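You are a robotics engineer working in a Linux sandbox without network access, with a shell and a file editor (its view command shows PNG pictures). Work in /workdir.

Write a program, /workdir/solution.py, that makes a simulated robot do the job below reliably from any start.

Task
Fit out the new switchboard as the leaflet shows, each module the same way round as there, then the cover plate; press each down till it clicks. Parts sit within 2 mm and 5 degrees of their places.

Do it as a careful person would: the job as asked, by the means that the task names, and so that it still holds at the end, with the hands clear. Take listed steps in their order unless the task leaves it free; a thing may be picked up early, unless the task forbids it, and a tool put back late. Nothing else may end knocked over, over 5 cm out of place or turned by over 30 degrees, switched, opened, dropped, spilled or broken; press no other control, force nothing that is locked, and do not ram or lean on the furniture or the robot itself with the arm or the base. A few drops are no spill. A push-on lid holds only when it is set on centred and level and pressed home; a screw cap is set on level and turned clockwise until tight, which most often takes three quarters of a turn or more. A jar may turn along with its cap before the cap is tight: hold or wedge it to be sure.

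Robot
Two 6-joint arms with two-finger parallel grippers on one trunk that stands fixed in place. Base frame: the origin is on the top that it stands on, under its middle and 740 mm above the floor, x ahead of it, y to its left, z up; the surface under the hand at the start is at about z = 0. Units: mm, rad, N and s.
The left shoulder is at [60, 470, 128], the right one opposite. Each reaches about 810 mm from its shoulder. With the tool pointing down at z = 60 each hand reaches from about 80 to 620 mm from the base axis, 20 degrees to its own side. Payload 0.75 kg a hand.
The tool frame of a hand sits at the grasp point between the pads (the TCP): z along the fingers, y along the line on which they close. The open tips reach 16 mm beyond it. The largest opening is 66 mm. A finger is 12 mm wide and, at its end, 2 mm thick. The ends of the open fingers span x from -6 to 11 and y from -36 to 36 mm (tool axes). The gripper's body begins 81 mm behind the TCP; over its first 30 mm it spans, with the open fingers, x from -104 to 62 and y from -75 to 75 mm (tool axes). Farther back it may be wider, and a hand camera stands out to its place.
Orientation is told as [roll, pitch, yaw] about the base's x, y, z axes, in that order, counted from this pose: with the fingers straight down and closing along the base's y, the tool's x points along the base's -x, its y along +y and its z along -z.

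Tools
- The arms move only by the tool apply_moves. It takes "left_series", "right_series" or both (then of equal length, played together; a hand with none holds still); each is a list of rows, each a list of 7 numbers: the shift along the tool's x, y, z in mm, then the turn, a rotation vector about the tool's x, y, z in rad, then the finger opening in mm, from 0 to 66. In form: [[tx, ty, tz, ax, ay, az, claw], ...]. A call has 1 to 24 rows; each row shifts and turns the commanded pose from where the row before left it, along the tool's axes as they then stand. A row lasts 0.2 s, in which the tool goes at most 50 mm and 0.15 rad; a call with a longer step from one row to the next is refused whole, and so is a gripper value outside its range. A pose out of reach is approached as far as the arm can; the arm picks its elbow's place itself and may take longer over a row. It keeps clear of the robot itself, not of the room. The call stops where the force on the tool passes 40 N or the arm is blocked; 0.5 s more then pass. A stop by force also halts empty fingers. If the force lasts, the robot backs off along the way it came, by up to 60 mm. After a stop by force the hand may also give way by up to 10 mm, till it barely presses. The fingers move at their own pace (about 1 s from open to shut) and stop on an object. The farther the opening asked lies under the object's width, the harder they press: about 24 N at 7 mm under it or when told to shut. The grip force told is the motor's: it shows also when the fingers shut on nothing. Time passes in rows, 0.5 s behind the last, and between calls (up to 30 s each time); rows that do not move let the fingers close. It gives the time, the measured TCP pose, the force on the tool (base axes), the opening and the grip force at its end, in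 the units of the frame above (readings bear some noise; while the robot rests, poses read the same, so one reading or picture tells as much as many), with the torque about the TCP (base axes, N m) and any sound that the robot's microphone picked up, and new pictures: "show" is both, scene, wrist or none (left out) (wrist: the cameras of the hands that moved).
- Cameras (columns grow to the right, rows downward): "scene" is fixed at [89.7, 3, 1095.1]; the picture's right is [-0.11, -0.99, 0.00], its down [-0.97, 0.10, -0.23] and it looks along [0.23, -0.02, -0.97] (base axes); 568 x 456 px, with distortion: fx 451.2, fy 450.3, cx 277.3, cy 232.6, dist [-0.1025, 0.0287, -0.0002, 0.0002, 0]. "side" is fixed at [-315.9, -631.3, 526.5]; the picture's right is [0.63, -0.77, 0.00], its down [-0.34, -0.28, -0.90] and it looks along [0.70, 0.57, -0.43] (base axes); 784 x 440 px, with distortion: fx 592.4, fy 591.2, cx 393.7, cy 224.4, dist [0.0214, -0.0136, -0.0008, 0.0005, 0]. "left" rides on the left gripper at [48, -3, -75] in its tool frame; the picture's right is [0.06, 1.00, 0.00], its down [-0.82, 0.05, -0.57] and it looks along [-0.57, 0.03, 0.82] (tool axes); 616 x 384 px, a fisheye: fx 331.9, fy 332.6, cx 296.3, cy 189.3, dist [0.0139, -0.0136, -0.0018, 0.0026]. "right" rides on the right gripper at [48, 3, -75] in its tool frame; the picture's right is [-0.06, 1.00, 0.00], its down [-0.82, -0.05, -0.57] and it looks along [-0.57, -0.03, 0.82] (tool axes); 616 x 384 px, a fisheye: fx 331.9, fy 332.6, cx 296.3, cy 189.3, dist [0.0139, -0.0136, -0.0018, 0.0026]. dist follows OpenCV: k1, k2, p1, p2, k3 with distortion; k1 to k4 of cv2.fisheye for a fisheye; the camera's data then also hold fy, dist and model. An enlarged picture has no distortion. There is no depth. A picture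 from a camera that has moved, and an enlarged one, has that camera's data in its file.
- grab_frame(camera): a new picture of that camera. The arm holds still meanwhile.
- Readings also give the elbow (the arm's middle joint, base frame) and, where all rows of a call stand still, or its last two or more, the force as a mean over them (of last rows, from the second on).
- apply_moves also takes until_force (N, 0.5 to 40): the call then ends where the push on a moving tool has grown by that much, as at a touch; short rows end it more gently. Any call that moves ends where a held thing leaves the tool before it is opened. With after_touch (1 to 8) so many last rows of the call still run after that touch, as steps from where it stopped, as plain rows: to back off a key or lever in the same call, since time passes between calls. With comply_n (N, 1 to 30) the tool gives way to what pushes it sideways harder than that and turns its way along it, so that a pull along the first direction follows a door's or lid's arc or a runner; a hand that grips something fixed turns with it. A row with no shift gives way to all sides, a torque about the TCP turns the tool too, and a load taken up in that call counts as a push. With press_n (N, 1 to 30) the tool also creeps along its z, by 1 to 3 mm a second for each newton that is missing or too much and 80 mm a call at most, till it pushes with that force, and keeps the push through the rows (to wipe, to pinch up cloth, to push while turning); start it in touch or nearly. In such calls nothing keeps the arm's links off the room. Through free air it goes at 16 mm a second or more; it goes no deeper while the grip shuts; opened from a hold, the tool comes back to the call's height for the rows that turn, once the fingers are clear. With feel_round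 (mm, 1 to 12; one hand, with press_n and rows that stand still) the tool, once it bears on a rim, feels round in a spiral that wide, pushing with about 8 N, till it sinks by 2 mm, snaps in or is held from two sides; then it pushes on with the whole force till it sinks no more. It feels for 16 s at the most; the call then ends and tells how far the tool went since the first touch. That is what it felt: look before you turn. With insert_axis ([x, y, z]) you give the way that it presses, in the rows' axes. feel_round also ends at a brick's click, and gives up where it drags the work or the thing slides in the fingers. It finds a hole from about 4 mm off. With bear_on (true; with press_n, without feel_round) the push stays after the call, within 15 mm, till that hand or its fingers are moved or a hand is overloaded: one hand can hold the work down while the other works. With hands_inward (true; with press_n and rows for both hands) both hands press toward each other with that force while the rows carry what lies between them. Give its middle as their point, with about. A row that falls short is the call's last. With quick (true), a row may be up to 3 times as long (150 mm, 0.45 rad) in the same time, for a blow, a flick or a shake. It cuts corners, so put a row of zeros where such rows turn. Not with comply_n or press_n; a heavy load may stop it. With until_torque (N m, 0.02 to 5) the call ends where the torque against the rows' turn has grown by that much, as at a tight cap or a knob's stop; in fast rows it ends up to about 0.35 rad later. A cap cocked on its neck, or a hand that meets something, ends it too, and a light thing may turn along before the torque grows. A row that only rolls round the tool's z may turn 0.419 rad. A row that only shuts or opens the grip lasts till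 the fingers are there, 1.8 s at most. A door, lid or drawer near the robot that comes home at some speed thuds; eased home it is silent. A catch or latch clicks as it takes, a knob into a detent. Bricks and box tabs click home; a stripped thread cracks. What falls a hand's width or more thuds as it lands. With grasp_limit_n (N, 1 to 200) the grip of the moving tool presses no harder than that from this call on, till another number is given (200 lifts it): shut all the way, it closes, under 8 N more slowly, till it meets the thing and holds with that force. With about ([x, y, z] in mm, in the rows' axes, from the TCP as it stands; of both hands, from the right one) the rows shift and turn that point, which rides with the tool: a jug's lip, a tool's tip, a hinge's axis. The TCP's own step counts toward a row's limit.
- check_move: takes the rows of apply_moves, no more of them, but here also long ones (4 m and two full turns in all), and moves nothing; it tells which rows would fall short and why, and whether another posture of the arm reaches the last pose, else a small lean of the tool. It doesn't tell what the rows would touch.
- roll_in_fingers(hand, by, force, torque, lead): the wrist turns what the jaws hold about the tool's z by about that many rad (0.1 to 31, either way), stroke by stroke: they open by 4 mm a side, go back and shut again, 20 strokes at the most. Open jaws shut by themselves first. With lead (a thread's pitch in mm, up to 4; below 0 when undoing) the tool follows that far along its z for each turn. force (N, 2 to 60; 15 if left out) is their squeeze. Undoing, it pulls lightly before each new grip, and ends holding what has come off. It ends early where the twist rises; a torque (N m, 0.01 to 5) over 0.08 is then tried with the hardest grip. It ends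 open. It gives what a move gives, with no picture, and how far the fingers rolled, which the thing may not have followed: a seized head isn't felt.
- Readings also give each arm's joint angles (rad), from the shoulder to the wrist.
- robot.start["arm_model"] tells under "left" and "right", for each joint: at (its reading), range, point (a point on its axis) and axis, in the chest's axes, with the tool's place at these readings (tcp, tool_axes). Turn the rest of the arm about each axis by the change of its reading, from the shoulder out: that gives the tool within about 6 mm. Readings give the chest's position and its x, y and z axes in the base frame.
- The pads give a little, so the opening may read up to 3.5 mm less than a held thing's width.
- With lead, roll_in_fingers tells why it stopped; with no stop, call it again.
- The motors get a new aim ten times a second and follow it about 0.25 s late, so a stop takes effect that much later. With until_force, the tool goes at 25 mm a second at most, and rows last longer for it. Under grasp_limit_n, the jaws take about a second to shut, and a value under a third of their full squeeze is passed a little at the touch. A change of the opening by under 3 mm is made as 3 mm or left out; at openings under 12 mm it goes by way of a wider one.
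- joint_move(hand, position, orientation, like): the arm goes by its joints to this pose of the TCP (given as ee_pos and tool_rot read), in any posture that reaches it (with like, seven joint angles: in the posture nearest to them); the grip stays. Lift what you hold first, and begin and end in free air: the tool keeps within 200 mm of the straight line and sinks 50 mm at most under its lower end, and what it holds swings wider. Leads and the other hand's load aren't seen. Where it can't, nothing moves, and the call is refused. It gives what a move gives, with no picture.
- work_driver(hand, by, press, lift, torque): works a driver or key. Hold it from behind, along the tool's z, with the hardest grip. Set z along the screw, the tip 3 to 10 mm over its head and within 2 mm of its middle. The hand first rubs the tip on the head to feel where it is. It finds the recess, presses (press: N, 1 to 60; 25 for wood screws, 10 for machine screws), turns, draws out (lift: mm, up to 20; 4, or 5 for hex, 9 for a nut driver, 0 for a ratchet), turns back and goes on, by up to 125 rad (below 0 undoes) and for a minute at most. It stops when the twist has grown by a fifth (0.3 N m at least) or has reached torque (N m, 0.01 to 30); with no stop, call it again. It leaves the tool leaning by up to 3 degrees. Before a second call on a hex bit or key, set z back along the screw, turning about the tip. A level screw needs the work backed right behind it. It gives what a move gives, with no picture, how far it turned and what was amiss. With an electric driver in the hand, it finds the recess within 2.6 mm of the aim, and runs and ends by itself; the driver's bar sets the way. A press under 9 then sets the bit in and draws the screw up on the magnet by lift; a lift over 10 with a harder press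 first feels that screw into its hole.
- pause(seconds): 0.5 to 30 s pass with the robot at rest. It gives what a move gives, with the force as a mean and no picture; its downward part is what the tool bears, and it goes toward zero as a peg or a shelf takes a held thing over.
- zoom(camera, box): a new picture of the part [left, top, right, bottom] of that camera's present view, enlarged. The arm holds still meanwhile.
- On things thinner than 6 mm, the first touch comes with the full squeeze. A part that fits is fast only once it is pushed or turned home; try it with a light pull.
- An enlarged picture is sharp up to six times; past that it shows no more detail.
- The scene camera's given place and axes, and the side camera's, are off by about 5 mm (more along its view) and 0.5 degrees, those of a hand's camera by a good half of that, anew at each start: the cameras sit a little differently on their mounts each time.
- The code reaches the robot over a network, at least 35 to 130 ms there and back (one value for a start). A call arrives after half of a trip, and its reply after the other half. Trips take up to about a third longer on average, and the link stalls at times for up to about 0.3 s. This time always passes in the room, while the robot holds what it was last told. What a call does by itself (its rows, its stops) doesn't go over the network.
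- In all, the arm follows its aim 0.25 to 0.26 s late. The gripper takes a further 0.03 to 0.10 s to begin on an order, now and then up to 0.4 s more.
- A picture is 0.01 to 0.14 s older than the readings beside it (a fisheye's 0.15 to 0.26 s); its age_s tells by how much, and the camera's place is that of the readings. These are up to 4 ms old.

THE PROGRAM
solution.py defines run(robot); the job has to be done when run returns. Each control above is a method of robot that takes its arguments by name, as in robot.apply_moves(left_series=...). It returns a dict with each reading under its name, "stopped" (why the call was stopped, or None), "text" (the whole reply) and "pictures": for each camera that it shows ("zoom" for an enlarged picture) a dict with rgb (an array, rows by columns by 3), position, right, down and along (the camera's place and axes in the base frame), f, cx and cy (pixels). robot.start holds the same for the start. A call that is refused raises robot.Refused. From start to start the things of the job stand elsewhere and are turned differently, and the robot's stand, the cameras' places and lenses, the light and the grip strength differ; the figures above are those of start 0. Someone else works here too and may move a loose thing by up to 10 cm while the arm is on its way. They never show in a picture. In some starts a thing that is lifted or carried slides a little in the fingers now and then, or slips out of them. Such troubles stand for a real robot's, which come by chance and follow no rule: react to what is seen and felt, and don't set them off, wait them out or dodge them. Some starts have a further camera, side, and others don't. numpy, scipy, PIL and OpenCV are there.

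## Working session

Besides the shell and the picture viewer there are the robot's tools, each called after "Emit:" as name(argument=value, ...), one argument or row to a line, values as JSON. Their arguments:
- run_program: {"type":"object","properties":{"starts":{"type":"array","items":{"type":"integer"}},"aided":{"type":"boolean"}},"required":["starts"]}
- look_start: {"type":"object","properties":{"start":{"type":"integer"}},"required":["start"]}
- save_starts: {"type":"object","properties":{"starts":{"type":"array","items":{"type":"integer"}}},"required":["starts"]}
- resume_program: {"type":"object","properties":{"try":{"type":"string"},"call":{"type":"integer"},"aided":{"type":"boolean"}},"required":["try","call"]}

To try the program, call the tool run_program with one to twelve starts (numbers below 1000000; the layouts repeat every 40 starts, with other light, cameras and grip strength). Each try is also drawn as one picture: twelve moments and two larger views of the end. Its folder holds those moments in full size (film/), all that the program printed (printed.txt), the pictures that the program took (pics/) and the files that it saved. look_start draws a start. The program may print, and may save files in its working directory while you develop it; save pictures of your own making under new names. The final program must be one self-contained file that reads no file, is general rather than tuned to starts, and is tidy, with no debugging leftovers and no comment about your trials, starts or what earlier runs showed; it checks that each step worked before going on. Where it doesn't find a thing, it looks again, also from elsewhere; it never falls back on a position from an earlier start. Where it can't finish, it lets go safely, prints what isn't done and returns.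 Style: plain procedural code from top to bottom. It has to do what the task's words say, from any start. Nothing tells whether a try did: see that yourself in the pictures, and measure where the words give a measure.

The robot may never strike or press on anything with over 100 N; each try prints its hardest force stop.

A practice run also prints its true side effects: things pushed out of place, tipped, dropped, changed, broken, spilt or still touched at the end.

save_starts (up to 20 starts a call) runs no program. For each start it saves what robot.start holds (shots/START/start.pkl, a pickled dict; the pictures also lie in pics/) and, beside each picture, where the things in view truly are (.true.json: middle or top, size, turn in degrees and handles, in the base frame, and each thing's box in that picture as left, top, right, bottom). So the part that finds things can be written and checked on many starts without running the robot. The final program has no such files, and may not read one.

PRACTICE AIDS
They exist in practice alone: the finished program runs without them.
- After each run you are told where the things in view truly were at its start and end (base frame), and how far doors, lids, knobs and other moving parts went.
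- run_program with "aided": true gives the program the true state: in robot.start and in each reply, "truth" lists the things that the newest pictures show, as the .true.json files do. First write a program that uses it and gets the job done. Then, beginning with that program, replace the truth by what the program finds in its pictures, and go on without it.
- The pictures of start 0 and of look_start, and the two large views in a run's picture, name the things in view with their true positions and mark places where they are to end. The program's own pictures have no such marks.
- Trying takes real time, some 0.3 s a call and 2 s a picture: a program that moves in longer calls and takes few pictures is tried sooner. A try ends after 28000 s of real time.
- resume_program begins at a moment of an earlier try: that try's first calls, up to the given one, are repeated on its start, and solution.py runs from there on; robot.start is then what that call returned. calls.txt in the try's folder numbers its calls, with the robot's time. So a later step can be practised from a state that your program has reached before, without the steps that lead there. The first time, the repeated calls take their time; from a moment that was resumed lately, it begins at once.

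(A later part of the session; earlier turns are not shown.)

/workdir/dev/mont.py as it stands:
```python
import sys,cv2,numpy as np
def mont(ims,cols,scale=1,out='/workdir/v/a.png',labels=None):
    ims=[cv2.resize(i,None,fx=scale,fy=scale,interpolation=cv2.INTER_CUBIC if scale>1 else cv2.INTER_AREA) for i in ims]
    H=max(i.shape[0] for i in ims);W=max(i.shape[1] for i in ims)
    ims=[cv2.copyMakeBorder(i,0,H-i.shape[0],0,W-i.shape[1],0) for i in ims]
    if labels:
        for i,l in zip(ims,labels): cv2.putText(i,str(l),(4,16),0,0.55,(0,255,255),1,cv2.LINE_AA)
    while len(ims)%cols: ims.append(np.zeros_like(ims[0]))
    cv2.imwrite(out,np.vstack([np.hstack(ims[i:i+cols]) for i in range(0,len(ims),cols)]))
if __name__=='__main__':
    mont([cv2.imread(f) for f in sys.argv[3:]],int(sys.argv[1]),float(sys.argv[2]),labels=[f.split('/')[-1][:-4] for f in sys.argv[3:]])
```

View /workdir/v/a.png

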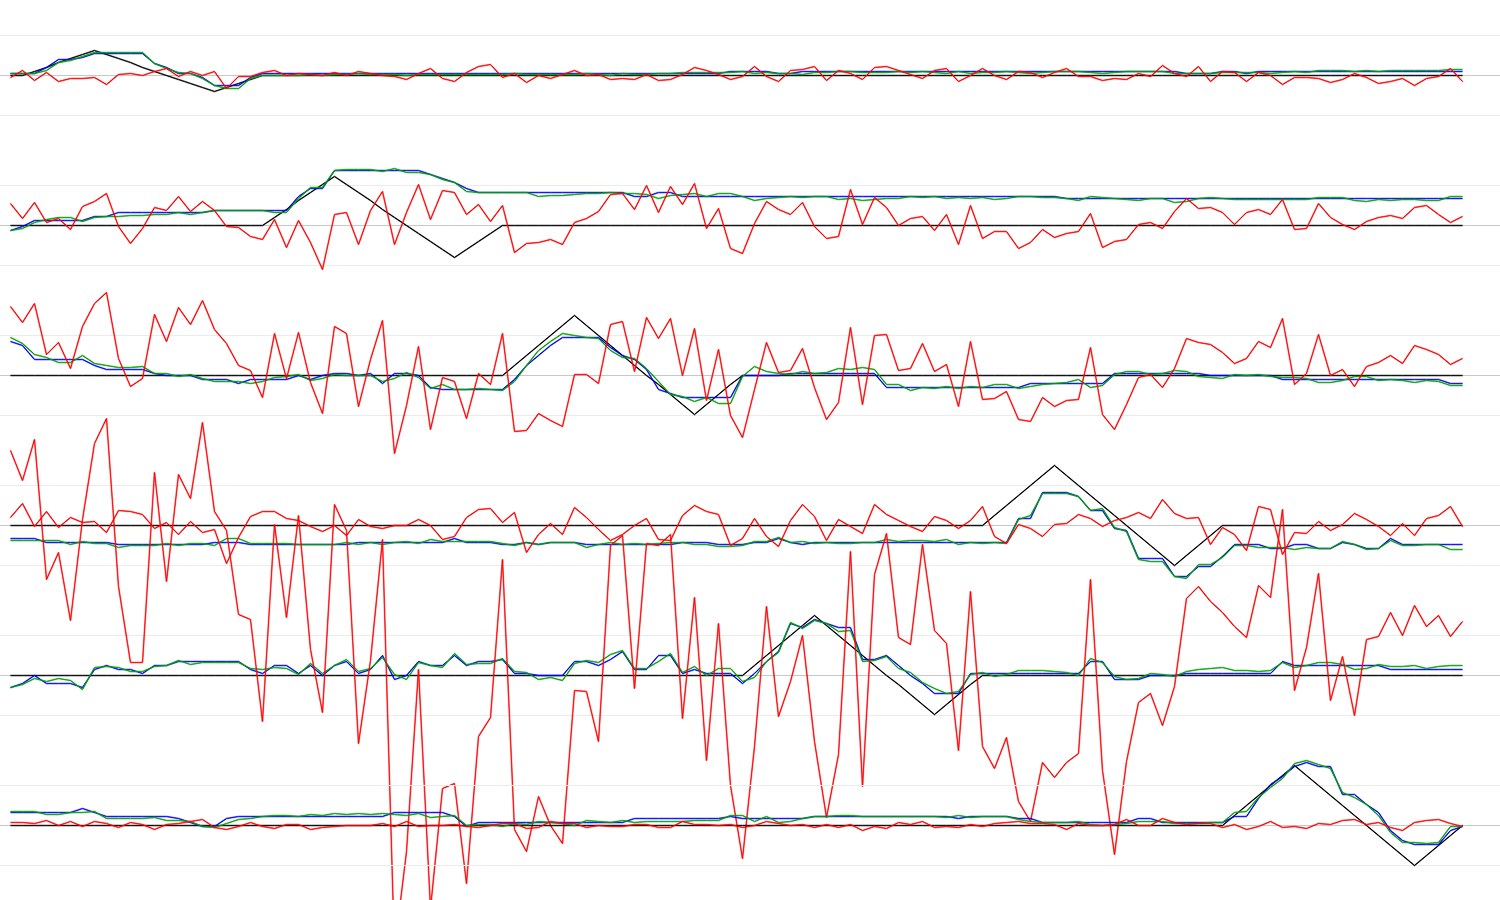

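```bash
cd /workdir
mkdir -p src; cat > src/a_geom.py <<'E'
import cv2
import numpy as np
from scipy.spatial.transform import Rotation

# ---------------------------------------------------------------- geometry

UP = np.array([0.0, 0.0, 1.0])
DOWN_AXES = np.diag([-1.0, 1.0, -1.0])


def turn(vector):
    return cv2.Rodrigues(np.asarray(vector, float))[0]


def turn_vector(matrix):
    return Rotation.from_matrix(matrix).as_rotvec()


def frame(position=(0, 0, 0), axes=None):
    pose = np.eye(4)
    pose[:3, 3] = position
    if axes is not None:
        pose[:3, :3] = axes
    return pose


def flat(x, y, z, yaw=0.0):
    return frame((x, y, z), turn((0, 0, yaw)))


def nudge(six):
    return frame(six[:3], turn(six[3:]))


def inverse(pose):
    return frame(-pose[:3, :3].T @ pose[:3, 3], pose[:3, :3].T)


def apply(pose, points):
    return np.asarray(points, float) @ pose[:3, :3].T + pose[:3, 3]


def as_six(pose):
    return np.r_[pose[:3, 3], turn_vector(pose[:3, :3])]


def yaw_of(pose):
    return np.arctan2(pose[1, 0] - pose[0, 1], pose[0, 0] + pose[1, 1])


def tilt_of(pose):
    return np.arccos(np.clip(pose[2, 2], -1, 1))


def wrap(angle):
    return (angle + np.pi) % (2 * np.pi) - np.pi


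def shifted(pose, shift):
    return frame(pose[:3, 3] + shift, pose[:3, :3])


def norm(vector):
    return float(np.linalg.norm(vector))


def stated_camera(picture):
    u, _, v = np.linalg.svd(np.c_[picture["right"], picture["down"], picture["along"]])
    return frame(picture["position"], u @ v)


def project(picture, points):
    """Pixels of points that are given in the camera's frame."""
    x, y, z = points[..., 0], points[..., 1], points[..., 2]
    k = picture.get("dist")
    if picture.get("model") == "fisheye":
        radius = np.hypot(x, y) + 1e-9
        angle = np.minimum(np.arctan2(radius, z), 1.5)
        a2 = angle * angle
        scale = angle * (1 + a2 * (k[0] + a2 * (k[1] + a2 * (k[2] + a2 * k[3])))) / radius
        a, b = x * scale, y * scale
    else:
        a, b = x / np.maximum(z, 1e-3), y / np.maximum(z, 1e-3)
        if k is not None:
            r2 = np.minimum(a * a + b * b, 1.2)
            scale = 1 + r2 * (k[0] + r2 * (k[1] + r2 * k[4]))
            a, b = (a * scale + 2 * k[2] * a * b + k[3] * (r2 + 2 * a * a),
                    b * scale + 2 * k[3] * a * b + k[2] * (r2 + 2 * b * b))
    return np.stack([picture["cx"] + picture["f"] * a,
                     picture["cy"] + picture.get("fy", picture["f"]) * b], -1)


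E
cat > src/b_shapes.py <<'E'
# ---------------------------------------------------------------- the parts
# A shape holds points on its edges, solid blocks that hide what is behind them, and
# coloured spots. An edge with a tone is higher in that mix of red, green and blue on
# its inner side; an edge without one takes any contrast.

BOX_TOP = 47.0
TRAY_FLOOR = 4.0
BODY = 18.0
CAP = 10.0
PITCH = 23.5
ROW = 33.0
COVER_THICK = 8.0
WIDE = ("fan", "socket")

# The leaflet's steps: kind and middle of its slot, with the box's triangle toward +y.
LEAFLET = [("white", -2.5 * PITCH, ROW), ("white", -1.5 * PITCH, ROW),
           ("white", -0.5 * PITCH, ROW), ("white", 0.5 * PITCH, ROW), ("fan", 2 * PITCH, ROW),
           ("pilot", -2.5 * PITCH, -ROW), ("red", -1.5 * PITCH, -ROW), ("socket", 0.0, -ROW),
           ("charger", 1.5 * PITCH, -ROW), ("blank", 2.5 * PITCH, -ROW)]

ANY = (0.0, 0.0, 0.0)
DARKER = (-0.58, -0.58, -0.58)
LIGHTER = (0.58, 0.58, 0.58)
SLATE = (-0.5, 0.0, 1.3)


def line(a, b, inward=UP, tone=ANY, weight=1.0, step=2.0):
    a, b = np.array(a, float), np.array(b, float)
    length = norm(b - a)
    trim = min(1.5, 0.25 * length)
    places = np.linspace(trim, length - trim, max(2, int(length / step)))
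    along = (b - a) / length
    return [np.r_[a + along * s, along, inward, tone, weight] for s in places]


def outline(x0, x1, y0, y1, z, tone=ANY, weight=1.0, hole=False, step=2.0):
    corners = np.array([(x0, y0, z), (x1, y0, z), (x1, y1, z), (x0, y1, z)], float)
    inward = np.array([(0, 1, 0), (-1, 0, 0), (0, -1, 0), (1, 0, 0)]) * (-1 if hole else 1)
    return sum((line(corners[i], corners[(i + 1) % 4], inward[i], tone, weight, step)
                for i in range(4)), [])


def circle(x, y, z, radius, tone=ANY, weight=1.0):
    edges = []
    for angle in np.linspace(0, 2 * np.pi, max(8, int(3 * radius)), endpoint=False):
        out = np.array([np.cos(angle), np.sin(angle), 0])
        edges.append(np.r_[(x, y, z) + radius * out, np.cross(UP, out), -out, tone, weight])
    return edges


def uprights(half_x, half_y, z0, z1):
    return sum((line((x * half_x, y * half_y, z0), (x * half_x, y * half_y, z1), (-x, -y, 0))
                for x in (-1, 1) for y in (-1, 1)), [])


def block(half_x, half_y, z0, z1, x=0.0, y=0.0):
    return [(x - half_x, y - half_y, z0), (x + half_x, y + half_y, z1)]


def spots(colour, xs, ys, z):
    return [(colour, x, y, z) for x in xs for y in ys]


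def shape(edges, blocks=(), coloured=()):
    return {"edges": np.array(edges), "blocks": np.array(blocks, float).reshape(-1, 2, 3),
            "colours": [spot[0] for spot in coloured],
            "spots": np.array([spot[1:] for spot in coloured], float).reshape(-1, 3)}


def half_width(kind):
    return 23.25 if kind in WIDE else 11.5


def module_shape(kind):
    """Origin: middle of the cap's underside. The mark of a switch is toward -y."""
    w = half_width(kind)
    edges = (outline(-w, w, -22, 22, 8.9) + outline(-w, w, -22, 22, 0) + uprights(w, 22, 0, 8.9)
             + outline(1.7 - w, w - 1.7, -19, 19, -16.3) + uprights(w - 1.7, 19, -16.3, 0))
    blocks = [block(w, 22, 0, 8.9), block(w - 1.2, 20.8, 0, CAP), block(w - 1.7, 19, -16.3, 0)]
    rim = spots("white", (-4, 4), (-19.8, 19.8), CAP)
    if kind == "white":
        edges += outline(-6.6, 6.6, -15, -9.4, 11.3, DARKER, step=1.2)
        blocks.append(block(8.5, 9, CAP, 12.6, y=9))
        coloured = spots("black", (-4, 0, 4), (-12.2,), 11.3) + spots("white", (-4, 4), (-3, 4, 12), 12)
    elif kind == "red":
        edges += outline(-6.6, 6.6, -15, -9.4, 11.3, (0, 0.7, 0.7), step=1.2)
        blocks.append(block(8.5, 9, CAP, 12.6, y=9))
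        coloured = spots("white", (-4, 0, 4), (-12.2,), 11.3) + spots("red", (-4, 4), (-3, 4, 12), 12)
    elif kind == "pilot":
        edges += outline(-7.4, 7.4, -14, 14, 11.2, (0, 0, -1), 0.3)
        coloured = rim + spots("orange", (-3, 3), (-9, 0, 9), 12.4)
    elif kind == "charger":
        edges += outline(-6.6, 6.6, 6, 12, 10.3, (0, 0.5, 0.9), step=1.2)
        edges += outline(-6.6, 6.6, -12, -6, 10.3, (0, 0.5, 0.9), step=1.2)
        coloured = spots("blue", (-3, 3), (-9, 9), 10.3) + spots("black", (-4, 4), (-17, 0, 17), CAP)
    elif kind == "socket":
        holes = [(0, 11, 3.8), (-8.5, -0.7, 2.4), (8.5, -0.7, 2.4), (-9.5, -11.2, 3), (9.5, -11.2, 3)]
        edges += sum((circle(x, y, 10.15, radius, DARKER) for x, y, radius in holes), [])
        coloured = ([("black", x, y, CAP) for x, y, _ in holes] + spots("white", (-17, 17), (-17, 0, 17), CAP)
                    + spots("white", (-9.5, 9.5), (11,), CAP) + spots("white", (0,), (-11, 0), CAP))
    elif kind == "fan":
        edges += outline(-6.6, 6.6, -19.75, -15.25, 10.15, DARKER, step=1.2)
        blocks += [block(13.7, 7, CAP, 21), block(7, 13.7, CAP, 21), block(11, 11, CAP, 21)]
        coloured = (spots("black", (-4, 0, 4), (-17.5,), CAP) + spots("white", (-18, 18), (-17, 17), CAP)
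                    + spots("white", (0,), (18,), CAP) + spots("white", (-6, 6), (-6, 6), 21))
    else:
        coloured = spots("grey", (-6, 0, 6), (-16, -5, 5, 16), CAP)
    return shape(edges, blocks, coloured)


MODULES = {kind: module_shape(kind) for kind, _, _ in LEAFLET}


def box_shape(filled=0):
    """Origin: middle of the top. The first `filled` slots hold their modules."""
    edges = outline(-112.5, 112.5, -73.5, 73.5, 0, (-0.7, 0, 0.7), step=3)
    corners = np.array([(-9, 55.5, 0.2), (9, 55.5, 0.2), (0, 70.2, 0.2)])
    for i in range(3):
        a, b = corners[i], corners[(i + 1) % 3]
        edges += line(a, b, np.cross(UP, b - a) / norm(b - a), (0.7, 0.7, 0))
    blocks = []
    coloured = (spots("yellow", (-3, 0, 3), (58, 60), 0) + spots("slate", (-95, -50, 50, 95), (-63, 0, 63), 0)
                + spots("slate", (0,), (-63, 0), 0) + spots("slate", (-90, 90), (-33, 33), 0))
    for step, (kind, x, y) in enumerate(LEAFLET):
        if step >= filled:
            w = half_width(kind) - 1.3
            edges += outline(x - w, x + w, y - 19.5, y + 19.5, 0, SLATE, hole=True)
            continue
        part = MODULES[kind]
        top = part["edges"][part["edges"][:, 2] > 8]
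        edges += list((top + np.r_[x, y, np.zeros(11)]) * np.r_[np.ones(12), 0.4])
        blocks += list(part["blocks"] + (x, y, 0))
    return shape(edges, blocks, coloured)


BOXES = [box_shape(filled) for filled in range(len(LEAFLET) + 1)]
WINDOW_X, WINDOW_NEAR, WINDOW_FAR = 71.0, 10.3, 55.7


def cover_shape():
    """Origin: middle of the underside. It is the same either way round."""
    edges = outline(-112.5, 112.5, -73.5, 73.5, COVER_THICK - 0.5, LIGHTER, step=3)
    edges = [edge for edge in edges if abs(edge[0]) < 107 or abs(edge[1]) < 68]
    blocks = [block(112.5, WINDOW_NEAR, 0, COVER_THICK - 0.5)]
    for side in (-1, 1):
        y0, y1 = sorted((side * WINDOW_NEAR, side * WINDOW_FAR))
        edges += outline(-WINDOW_X, WINDOW_X, y0, y1, COVER_THICK, LIGHTER, hole=True, step=2.5)
        blocks.append(block(112.5, (73.5 - WINDOW_FAR) / 2, 0, COVER_THICK - 0.5, y=side * (73.5 + WINDOW_FAR) / 2))
        blocks.append(block((112.5 - WINDOW_X) / 2, 73.5, 0, COVER_THICK - 0.5, x=side * (112.5 + WINDOW_X) / 2))
    coloured = (spots("cream", (-92, -45, 0, 45, 92), (-65, 0, 65), COVER_THICK)
                + spots("cream", (-92, 92), (-33, 33), COVER_THICK))
    return shape(edges, blocks, coloured)


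COVER = cover_shape()

# A finger's outline in the tool's frame, with y counted from its pad.
TIP = np.array([2.9, 0.0, 16.6])
FINGER_EDGES = np.array([[(7.3, 0.0, 17.0), (-1.45, -0.2, 16.4)], [(-1.45, -0.2, 16.4), (-22.0, 5.5, -41.0)],
                         [(7.9, 3.1, 16.8), (15.8, 17.7, -20.5)]])
FINGER_OUTLINE = np.array([(-42, 11, -96), (-1.45, -0.2, 16.4), (7.3, 0, 17), (7.9, 3.1, 16.8), (14, 14.4, -12),
                           (25, 7, -35), (27, 45, -35), (35, 90, -60), (10, 60, -100)], float)


def finger_points(points, side, gap):
    return (points + (0, gap / 2, 0)) * (1, side, 1)


def fingers_shape(gap):
    edges = []
    for side in (-1, 1):
        for ends, step in zip(FINGER_EDGES, (0.8, 2.5, 2.0)):
            a, b = finger_points(ends, side, gap)
            edges += line(a, b, finger_points(np.array([0, 8.0, -10]), side, gap) - a, DARKER, step=step)
    return shape(edges)


E
cat > src/c_vision.py <<'E'
# ---------------------------------------------------------------- seeing
# A view is a picture with "pose" (its camera in the base frame, as well as that is
# known), "pixels" (its colours as floats) and "free" (1 where no finger is in the way).


def make_view(picture, pose=None):
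    view = dict(picture)
    view["pose"] = stated_camera(picture) if pose is None else pose
    view["pixels"] = picture["rgb"].astype(np.float32)
    view["free"] = np.ones(picture["rgb"].shape[:2], np.uint8)
    return view


def mask_fingers(view, mount, gap):
    steps = np.linspace(0, 1, 8)[None, :, None]
    ring = FINGER_OUTLINE[:, None] * (1 - steps) + np.roll(FINGER_OUTLINE, -1, 0)[:, None] * steps
    for side in (-1, 1):
        pixels = project(view, apply(inverse(mount), finger_points(ring.reshape(-1, 3), side, gap)))
        polygon = [np.clip(pixels, -5000, 5000).round().astype(np.int32)]
        cv2.fillPoly(view["free"], polygon, 0)
        cv2.polylines(view["free"], polygon, True, 0, int(view["f"] / 45))


def sample(image, pixels):
    pixels = pixels.astype(np.float32).reshape(len(pixels), -1, 2)
    return cv2.remap(image, pixels[..., 0], pixels[..., 1], cv2.INTER_LINEAR)


def hidden(points, eye, blocks, margin):
    """Which points lie behind one of the blocks, each grown by the margin."""
    if not len(blocks) or not len(points):
        return np.zeros(len(points), bool)
    ray = (eye - points + 1e-9)[:, None]
    a = (blocks[None, :, 0] - margin - points[:, None]) / ray
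    b = (blocks[None, :, 1] + margin - points[:, None]) / ray
    enter, leave = np.minimum(a, b).max(2), np.maximum(a, b).min(2)
    return ((leave > np.maximum(enter, 0)) & (enter < 1)).any(1)


def in_sight(view, part, pose, points, others=()):
    """Which of a part's points the view shows. Others: (shape, pose) that may be in front."""
    world = apply(pose, points)
    local = apply(inverse(view["pose"]), world)
    pixels = project(view, local)
    height, width = view["free"].shape
    seen = (local[:, 2] > 10) & (pixels > 3).all(1) & (pixels < (width - 4, height - 4)).all(1)
    seen[seen] = view["free"][pixels[seen, 1].astype(int), pixels[seen, 0].astype(int)] > 0
    eye = view["pose"][:3, 3]
    seen &= ~hidden(points, apply(inverse(pose), eye), part["blocks"], -0.12)
    for other, place in others:
        back = inverse(place)
        seen &= ~hidden(apply(back, world), apply(back, eye), other["blocks"], 1.2)
    return seen


def find_edges(view, part, pose, reach, others=()):
    """Looks up to `reach` pixels across each edge in sight for the picture's own edge."""
    edges = part["edges"][in_sight(view, part, pose, part["edges"][:, :3], others)]
    if not len(edges):
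        return edges, np.zeros((0, 2)), np.zeros((0, 2)), np.zeros(0)
    to_camera = inverse(view["pose"]) @ pose
    pixels = project(view, apply(to_camera, edges[:, :3]))
    along = project(view, apply(to_camera, edges[:, :3] + 0.1 * edges[:, 3:6])) - pixels
    along /= np.linalg.norm(along, axis=1, keepdims=True) + 1e-9
    across = along[:, ::-1] * (1, -1)
    inner = project(view, apply(to_camera, edges[:, :3] + 0.01 * edges[:, 6:9])) - pixels
    across *= np.where((inner * across).sum(1) < 0, -1, 1)[:, None]
    offsets = np.arange(-reach - 1.5, reach + 1.51, 0.5)
    grid = pixels[:, None] + across[:, None] * offsets[None, :, None]
    profile = sum(sample(view["pixels"], grid + k * along[:, None]) for k in (-1.8, -0.6, 0.6, 1.8)) / 4
    slope = profile[:, 4:] - profile[:, :-4]
    offsets = offsets[2:-2]
    toned = edges[:, 9:12].any(1)[:, None]
    strength = np.where(toned, (slope * edges[:, None, 9:12]).sum(2), np.linalg.norm(slope, axis=2))
    strength *= sample(view["free"], grid[:, 2:-2]) > 0
    middle = strength[:, 1:-1]
    peak = (middle >= strength[:, :-2]) & (middle > strength[:, 2:]) & (middle > 0)
    merit = peak * np.sqrt(np.abs(middle)) * np.exp(-0.5 * (offsets[1:-1] / reach) ** 2)
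    index, rows = merit.argmax(1) + 1, np.arange(len(edges))
    before, best, after = (strength[rows, index + k] for k in (-1, 0, 1))
    offset = offsets[index] + 0.25 * (before - after) / np.minimum(before - 2 * best + after, -1e-6)
    floor = 2.5 + 0.025 * profile.mean((1, 2))
    trust = np.clip((best / floor - 1) / 1.5, 0, 1) * (merit.max(1) > 0)
    return edges, pixels + across * np.where(trust > 0, offset, 0)[:, None], across, trust


def fit(views, part, guess, spread, reaches=(8, 4, 2, 1.5), others=(), start=None):
    """Fits a part's edges to the views. Spread: how far (mm and rad, in the part's axes) it
    may be from the guess. Gives the pose, the share of the edges in sight that were matched,
    their number and the pose's remaining uncertainty."""
    pose = guess if start is None else start
    prior = np.diag(1 / np.square(spread))
    normal, matched, total = prior, 0.0, 0
    for reach in reaches:
        found = [(view, *find_edges(view, part, pose, reach, others)) for view in views]
        total = sum(len(entry[1]) for entry in found)
        for _ in range(4):
            normal, slope, matched = prior.copy(), -prior @ as_six(inverse(guess) @ pose), 0.0
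            for view, edges, targets, across, trust in found:
                to_camera = inverse(view["pose"]) @ pose
                points = edges[:, :3]
                pixels = project(view, apply(to_camera, points))
                error = ((targets - pixels) * across).sum(1)
                pull = np.stack([((project(view, apply(to_camera, points + 0.01 * axis)) - pixels)
                                  * across).sum(1) / 0.01 for axis in np.eye(3)], 1)
                jacobian = np.c_[pull, np.cross(points, pull)]
                scale = 0.3 * reach
                weight = trust * edges[:, 12] / (1 + (error / scale) ** 2) ** 2 / (2 * scale) ** 2
                normal += jacobian.T @ (jacobian * weight[:, None])
                slope += jacobian.T @ (weight * error)
                matched += (trust * (np.abs(error) < 1.0)).sum()
            pose = pose @ nudge(np.linalg.solve(normal, slope))
    return {"pose": pose, "share": matched / max(total, 1), "count": matched,
            "doubt": np.sqrt(np.diag(np.linalg.inv(normal)))}


def colour_likeness(pixels, colour):
    """From 0 to 1: how much each pixel looks like the named colour, in light or shade."""
    red, green, blue = (pixels[..., k] + 4.0 for k in range(3))
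    warm, lime, light = np.log(red / blue), np.log(green * green / (red * blue)) / 2, green

    def within(value, low, high, soft):
        return np.clip(np.minimum(value - low, high - value) / soft + 1, 0, 1)

    warm_range, lime_range, light_range = COLOURS[colour]
    return (within(warm, *warm_range, 0.12) * within(lime, *lime_range, 0.08)
            * within(np.log(light), *np.log(light_range), 0.3))


# Ranges of log(red / blue), of green's excess over both, and of green itself.
COLOURS = {"white": ((-0.15, 0.16), (-0.05, 0.07), (115, 270)),
           "grey": ((-0.28, 0.05), (-0.05, 0.05), (70, 185)),
           "black": ((-0.3, 0.25), (-0.08, 0.1), (4, 75)),
           "slate": ((-0.38, 0.05), (-0.05, 0.09), (28, 125)),
           "cream": ((0.06, 0.3), (0.03, 0.16), (115, 270)),
           "red": ((0.9, 4), (-2, -0.3), (4, 100)),
           "orange": ((1.0, 4), (0.05, 2), (55, 200)),
           "yellow": ((0.6, 4), (0.25, 2), (65, 270)),
           "blue": ((-2.5, -0.6), (0.0, 0.7), (75, 200))}


def colour_match(views, part, pose, others=()):
    """The worst, over the part's colours, of how well the spots in sight show that colour."""
    values = {}
    for view in views:
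        seen = in_sight(view, part, pose, part["spots"] + (0, 0, 0.8), others)
        pixels = sample(view["pixels"], project(view, apply(inverse(view["pose"]) @ pose, part["spots"])))[:, 0]
        for colour, pixel, visible in zip(part["colours"], pixels, seen):
            if visible:
                values.setdefault(colour, []).append(colour_likeness(pixel, colour))
    return min((float(np.mean(each)) for each in values.values()), default=0.0)


def top_view(view, pose, half, cell):
    """The view laid onto the plane z = 0 of the pose, and where that is covered."""
    x, y = np.meshgrid(np.arange(-half[0], half[0] + 0.1, cell), np.arange(-half[1], half[1] + 0.1, cell))
    local = apply(inverse(view["pose"]) @ pose, np.stack([x, y, 0 * x], -1))
    pixels = project(view, local)
    blur = 0.4 * cell * view["f"] / norm(view["pose"][:3, 3] - pose[:3, 3])
    image = cv2.GaussianBlur(view["pixels"], (0, 0), blur) if blur > 0.5 else view["pixels"]
    covered = (sample(view["free"].astype(np.float32), pixels) > 0.99) & (local[..., 2] > 10)
    return sample(image, pixels), cv2.erode(covered.astype(np.uint8), np.ones((3, 3), np.uint8))


def search(view, part, guess, level, span, yaws, cell, count=3):
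    """Slides and turns the part's top, which is `level` above its origin, over the view:
    up to `span` (mm) along the guess's x and y and by each of the yaws. Gives the best poses."""
    edges = part["edges"][np.abs(part["edges"][:, 2] - level) < 2]
    size = int(np.ceil(np.linalg.norm(edges[:, :2], axis=1).max() / cell)) + 2
    cells = np.ceil(np.array(span) / cell) + size
    image, covered = top_view(view, guess @ frame((0, 0, level)), cells * cell, cell)
    gx, gy = (cv2.Sobel(np.sqrt(image), cv2.CV_32F, *order) for order in ((1, 0), (0, 1)))
    xx, yy, xy = (gx * gx).sum(2), (gy * gy).sum(2), (gx * gy).sum(2)
    maps = [value / (xx + yy + 12) * covered for value in (xx - yy, 2 * xy)]
    colours = sorted(set(part["colours"]))
    maps += [(colour_likeness(image, colour) - 0.3) * covered for colour in colours]
    shape_2d = [cv2.getOptimalDFTSize(n) for n in image.shape[:2]]
    spectra = [np.fft.rfft2(cv2.GaussianBlur(m.astype(np.float32), (0, 0), 0.8), shape_2d) for m in maps]
    rows, columns = image.shape[0] - 2 * size, image.shape[1] - 2 * size
    best, best_yaw = np.full((rows, columns), -9.0), np.zeros((rows, columns))
    for yaw in yaws:
        axes = turn((0, 0, yaw))[:2, :2]
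        angle = 2 * (np.arctan2(edges[:, 4], edges[:, 3]) + np.pi / 2 + yaw)
        marks = [(edges[:, :2], np.cos(angle) / len(edges)), (edges[:, :2], np.sin(angle) / len(edges))]
        for colour in colours:
            points = part["spots"][[name == colour for name in part["colours"]], :2]
            marks.append((points, 0.5 / len(points) / len(colours)))
        total = 0
        for spectrum, (points, values) in zip(spectra, marks):
            template = np.zeros((2 * size + 1, 2 * size + 1), np.float32)
            index = np.round(points @ axes.T / cell).astype(int) + size
            np.add.at(template, (index[:, 1], index[:, 0]), values)
            total = total + spectrum * np.conj(np.fft.rfft2(template, shape_2d))
        score = np.fft.irfft2(total, shape_2d)[:rows, :columns]
        best_yaw[score > best] = yaw
        best = np.maximum(best, score)
    poses = []
    for _ in range(count):
        row, column = np.unravel_index(best.argmax(), best.shape)
        x, y = (np.array([column, row]) + size - cells) * cell
        poses.append(guess @ flat(x, y, 0, best_yaw[row, column]))
        cv2.circle(best, (int(column), int(row)), 4, -9.0, -1)
    return poses


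E
cat > dev/viz.py <<'E'
import sys,pickle,json,glob,time
sys.path.insert(0,'/workdir/dev')
from mont import mont
exec(''.join(open(f).read() for f in sorted(glob.glob('/workdir/src/*.py'))))
np.set_printoptions(precision=2,suppress=True,linewidth=200)
def draw(view,items,gamma=0.75,scale=1,mask=True):
    im=(255*(view['rgb'][:,:,::-1]/255.)**gamma).astype(np.uint8)
    if mask: im[cv2.morphologyEx(view['free'],cv2.MORPH_GRADIENT,np.ones((2,2),np.uint8))>0]=(255,0,255)
    im=cv2.resize(im,None,fx=scale,fy=scale,interpolation=cv2.INTER_CUBIC)
    for k,(part,pose) in enumerate(items):
        e,t,a,tr=find_edges(view,part,pose,1.5,[x for j,x in enumerate(items) if j!=k])
        px=project(view,apply(inverse(view['pose'])@pose,e[:,:3]))
        for u,v,w in zip(px,t,tr):
            cv2.circle(im,tuple(np.round((u+.5)*scale-.5).astype(int)),1 if scale>1 else 0,(0,255,0) if w>.3 and norm(u-v)<1 else (0,0,255),-1)
    return im
def truth(s):
    T={}
    for c in('scene','side','left','right'):
        for x in json.load(open(f'/workdir/shots/{s%40}/pics/000_{c}.true.json'))['things']: T[(x['name'],tuple(x['centre']))]=x
    return list(T.values())
def tpose(s,name,z):
    t=[x for x in truth(s) if x['name']==name][0];return flat(*t['centre'][:2],z,np.radians(t['yaw']))
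def show6(T): return np.r_[T[:3,3],np.degrees(Rotation.from_matrix(T[:3,:3]).as_euler('xyz'))]
E
cat > /tmp/a.py <<'E'
exec(open('dev/viz.py').read())
L=pickle.load(open('runs/005_start0/log.pkl','rb'));P={e[0]:e[1]['pictures'] for e in L[1:] if len(e)==2}
L2=pickle.load(open('runs/006_start0/log.pkl','rb'));C=[e[1]['pictures']['right'] for e in L2[1:] if e[0]=='cov']
MT={'left':nudge(np.array([47.54-2.06,-3.04-3.04,-75.21+.64,-0.49,-0.4616,1.4593])),'right':nudge(np.array([47.64-.12,3.09-2.24,-75.73+1.3,-0.4691,-0.498,1.5744]))}
ims=[];SP=np.array([10,10,10,.06,.06,.06])
for t,g in(('box',66),('boxlow',66)):
    v=make_view(P[t]['left']);mask_fingers(v,MT['left'],g);t0=time.time()
    G=tpose(0,'switchboard box',47)
    rs=[fit([v],BOXES[0],c,SP,(10,6,3,1.5)) for c in search(v,BOXES[0],G,0,(30,30),np.radians(np.arange(-10,11,2)),1.5)]
    for r in rs: print(t,show6(r['pose']),r['share'].round(2),int(r['count']),r['doubt']*[1,1,1,57,57,57],colour_match([v],BOXES[0],r['pose']),time.time()-t0)
    ims.append(draw(v,[(BOXES[0],max(rs,key=lambda r:r['count'])['pose'])]))
for p,g in((C[1],66),(C[3],30)):
    v=make_view(p);mask_fingers(v,MT['right'],g);G=tpose(0,'cover plate',13)
    rs=[fit([v],COVER,c,SP*2,(14,10,6,3,1.5)) for c in search(v,COVER,G,8,(30,30),np.radians(np.arange(-10,11,2)),2)]
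    for r in rs: print('cov',show6(r['pose']),r['share'].round(2),int(r['count']),r['doubt']*[1,1,1,57,57,57],colour_match([v],COVER,r['pose']))
    ims.append(draw(v,[(COVER,max(rs,key=lambda r:r['count'])['pose'])]))
v=make_view(P['tray90low']['left']);mask_fingers(v,MT['left'],66);it=[]
for k,n in(('red','red switch module'),('blank','blank module')):
    G=tpose(0,n,22);rs=[fit([v],MODULES[k],c,SP,(6,3,1.5)) for c in search(v,MODULES[k],G,10,(20,20),np.radians(np.arange(-12,13,3)),1)]
    for r in rs: print(k,show6(r['pose']),r['share'].round(2),int(r['count']),r['doubt']*[1,1,1,57,57,57],colour_match([v],MODULES[k],r['pose']))
    it.append((MODULES[k],max(rs,key=lambda r:r['count'])['pose']))
ims.append(draw(v,it))
v=make_view(P['g0']['left']);mask_fingers(v,MT['left'],0);ims.append(draw(v,[]))
mont(ims,3)
E
python3 /tmp/a.py
```

```text
box [328.56  -5.92  50.59  -3.72  -0.95 -85.78] 0.99 545 [0.05 0.05 0.12 0.1  0.08 0.05] 0.947391935774308 0.07996797561645508
box [328.56  -5.92  50.59  -3.72  -0.95 -85.78] 0.99 546 [0.05 0.05 0.12 0.1  0.08 0.05] 0.947391935774308 0.08080768585205078
box [328.57  -5.92  50.57  -3.72  -0.96 -85.78] 0.99 546 [0.05 0.05 0.12 0.1  0.08 0.05] 0.947391935774308 0.08148026466369629
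boxlow [331.08  -2.95  48.37  -3.65  -0.75 -85.12] 0.97 491 [0.04 0.05 0.07 0.07 0.06 0.04] 1.0 0.07627511024475098
boxlow [331.1   -2.95  48.34  -3.64  -0.77 -85.13] 0.97 491 [0.04 0.04 0.07 0.07 0.06 0.04] 1.0 0.07699441909790039
boxlow [333.08 -26.37  48.67  -3.62  -0.83 -85.12] 0.67 387 [0.04 0.04 0.06 0.1  0.11 0.04] 0.6316466780591729 0.07755112648010254
cov [ 287.68 -305.84   14.14   -0.29   -3.45   -7.46] 0.91 372 [0.11 0.06 0.16 0.16 0.11 0.06] 1.0
cov [ 287.68 -305.84   14.14   -0.29   -3.46   -7.46] 0.91 372 [0.11 0.06 0.16 0.16 0.11 0.06] 1.0
cov [ 299.9  -307.26   15.33   -0.35   -3.76   -7.37] 0.64 273 [0.74 0.06 0.18 0.21 0.16 0.06] 1.0
cov [ 288.56 -309.94   15.56   -0.26   -4.45   -7.67] 0.82 183 [0.29 0.05 0.13 0.13 0.17 0.09] 0.9676844647952488
cov [ 288.55 -309.94   15.56   -0.27   -4.45   -7.67] 0.83 184 [0.29 0.05 0.13 0.13 0.16 0.09] 0.9676844647952488
cov [ 288.56 -309.94   15.56   -0.27   -4.45   -7.68] 0.83 184 [0.29 0.05 0.13 0.13 0.17 0.09] 0.9676844647952488
red [318.6  294.26  22.81  -3.19  -1.27 -82.94] 1.0 157 [0.12 0.06 0.25 0.42 0.3  0.28] 1.0
red [317.43 299.06  19.2   -0.88  -0.07 -74.76] 0.32 50 [0.28 0.16 0.57 1.17 0.74 0.72] 0.9414947231610616
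red [310.18 293.5   22.63  -0.58  -1.25 -83.93] 0.55 85 [0.25 0.3  0.52 1.74 0.33 0.85] 0.6666666666666666
blank [312.11 346.68  21.32  -2.74  -0.77 -83.14] 0.92 118 [0.32 0.09 0.35 0.66 0.39 0.61] 1.0
blank [315.91 347.29  20.98  -0.38  -0.77 -85.44] 0.64 82 [0.55 0.18 0.6  1.27 0.4  1.23] 1.0
blank [307.26 346.47  21.15  -0.21  -0.76 -85.25] 0.54 75 [0.57 0.47 0.62 1.78 0.4  1.65] 1.0
```

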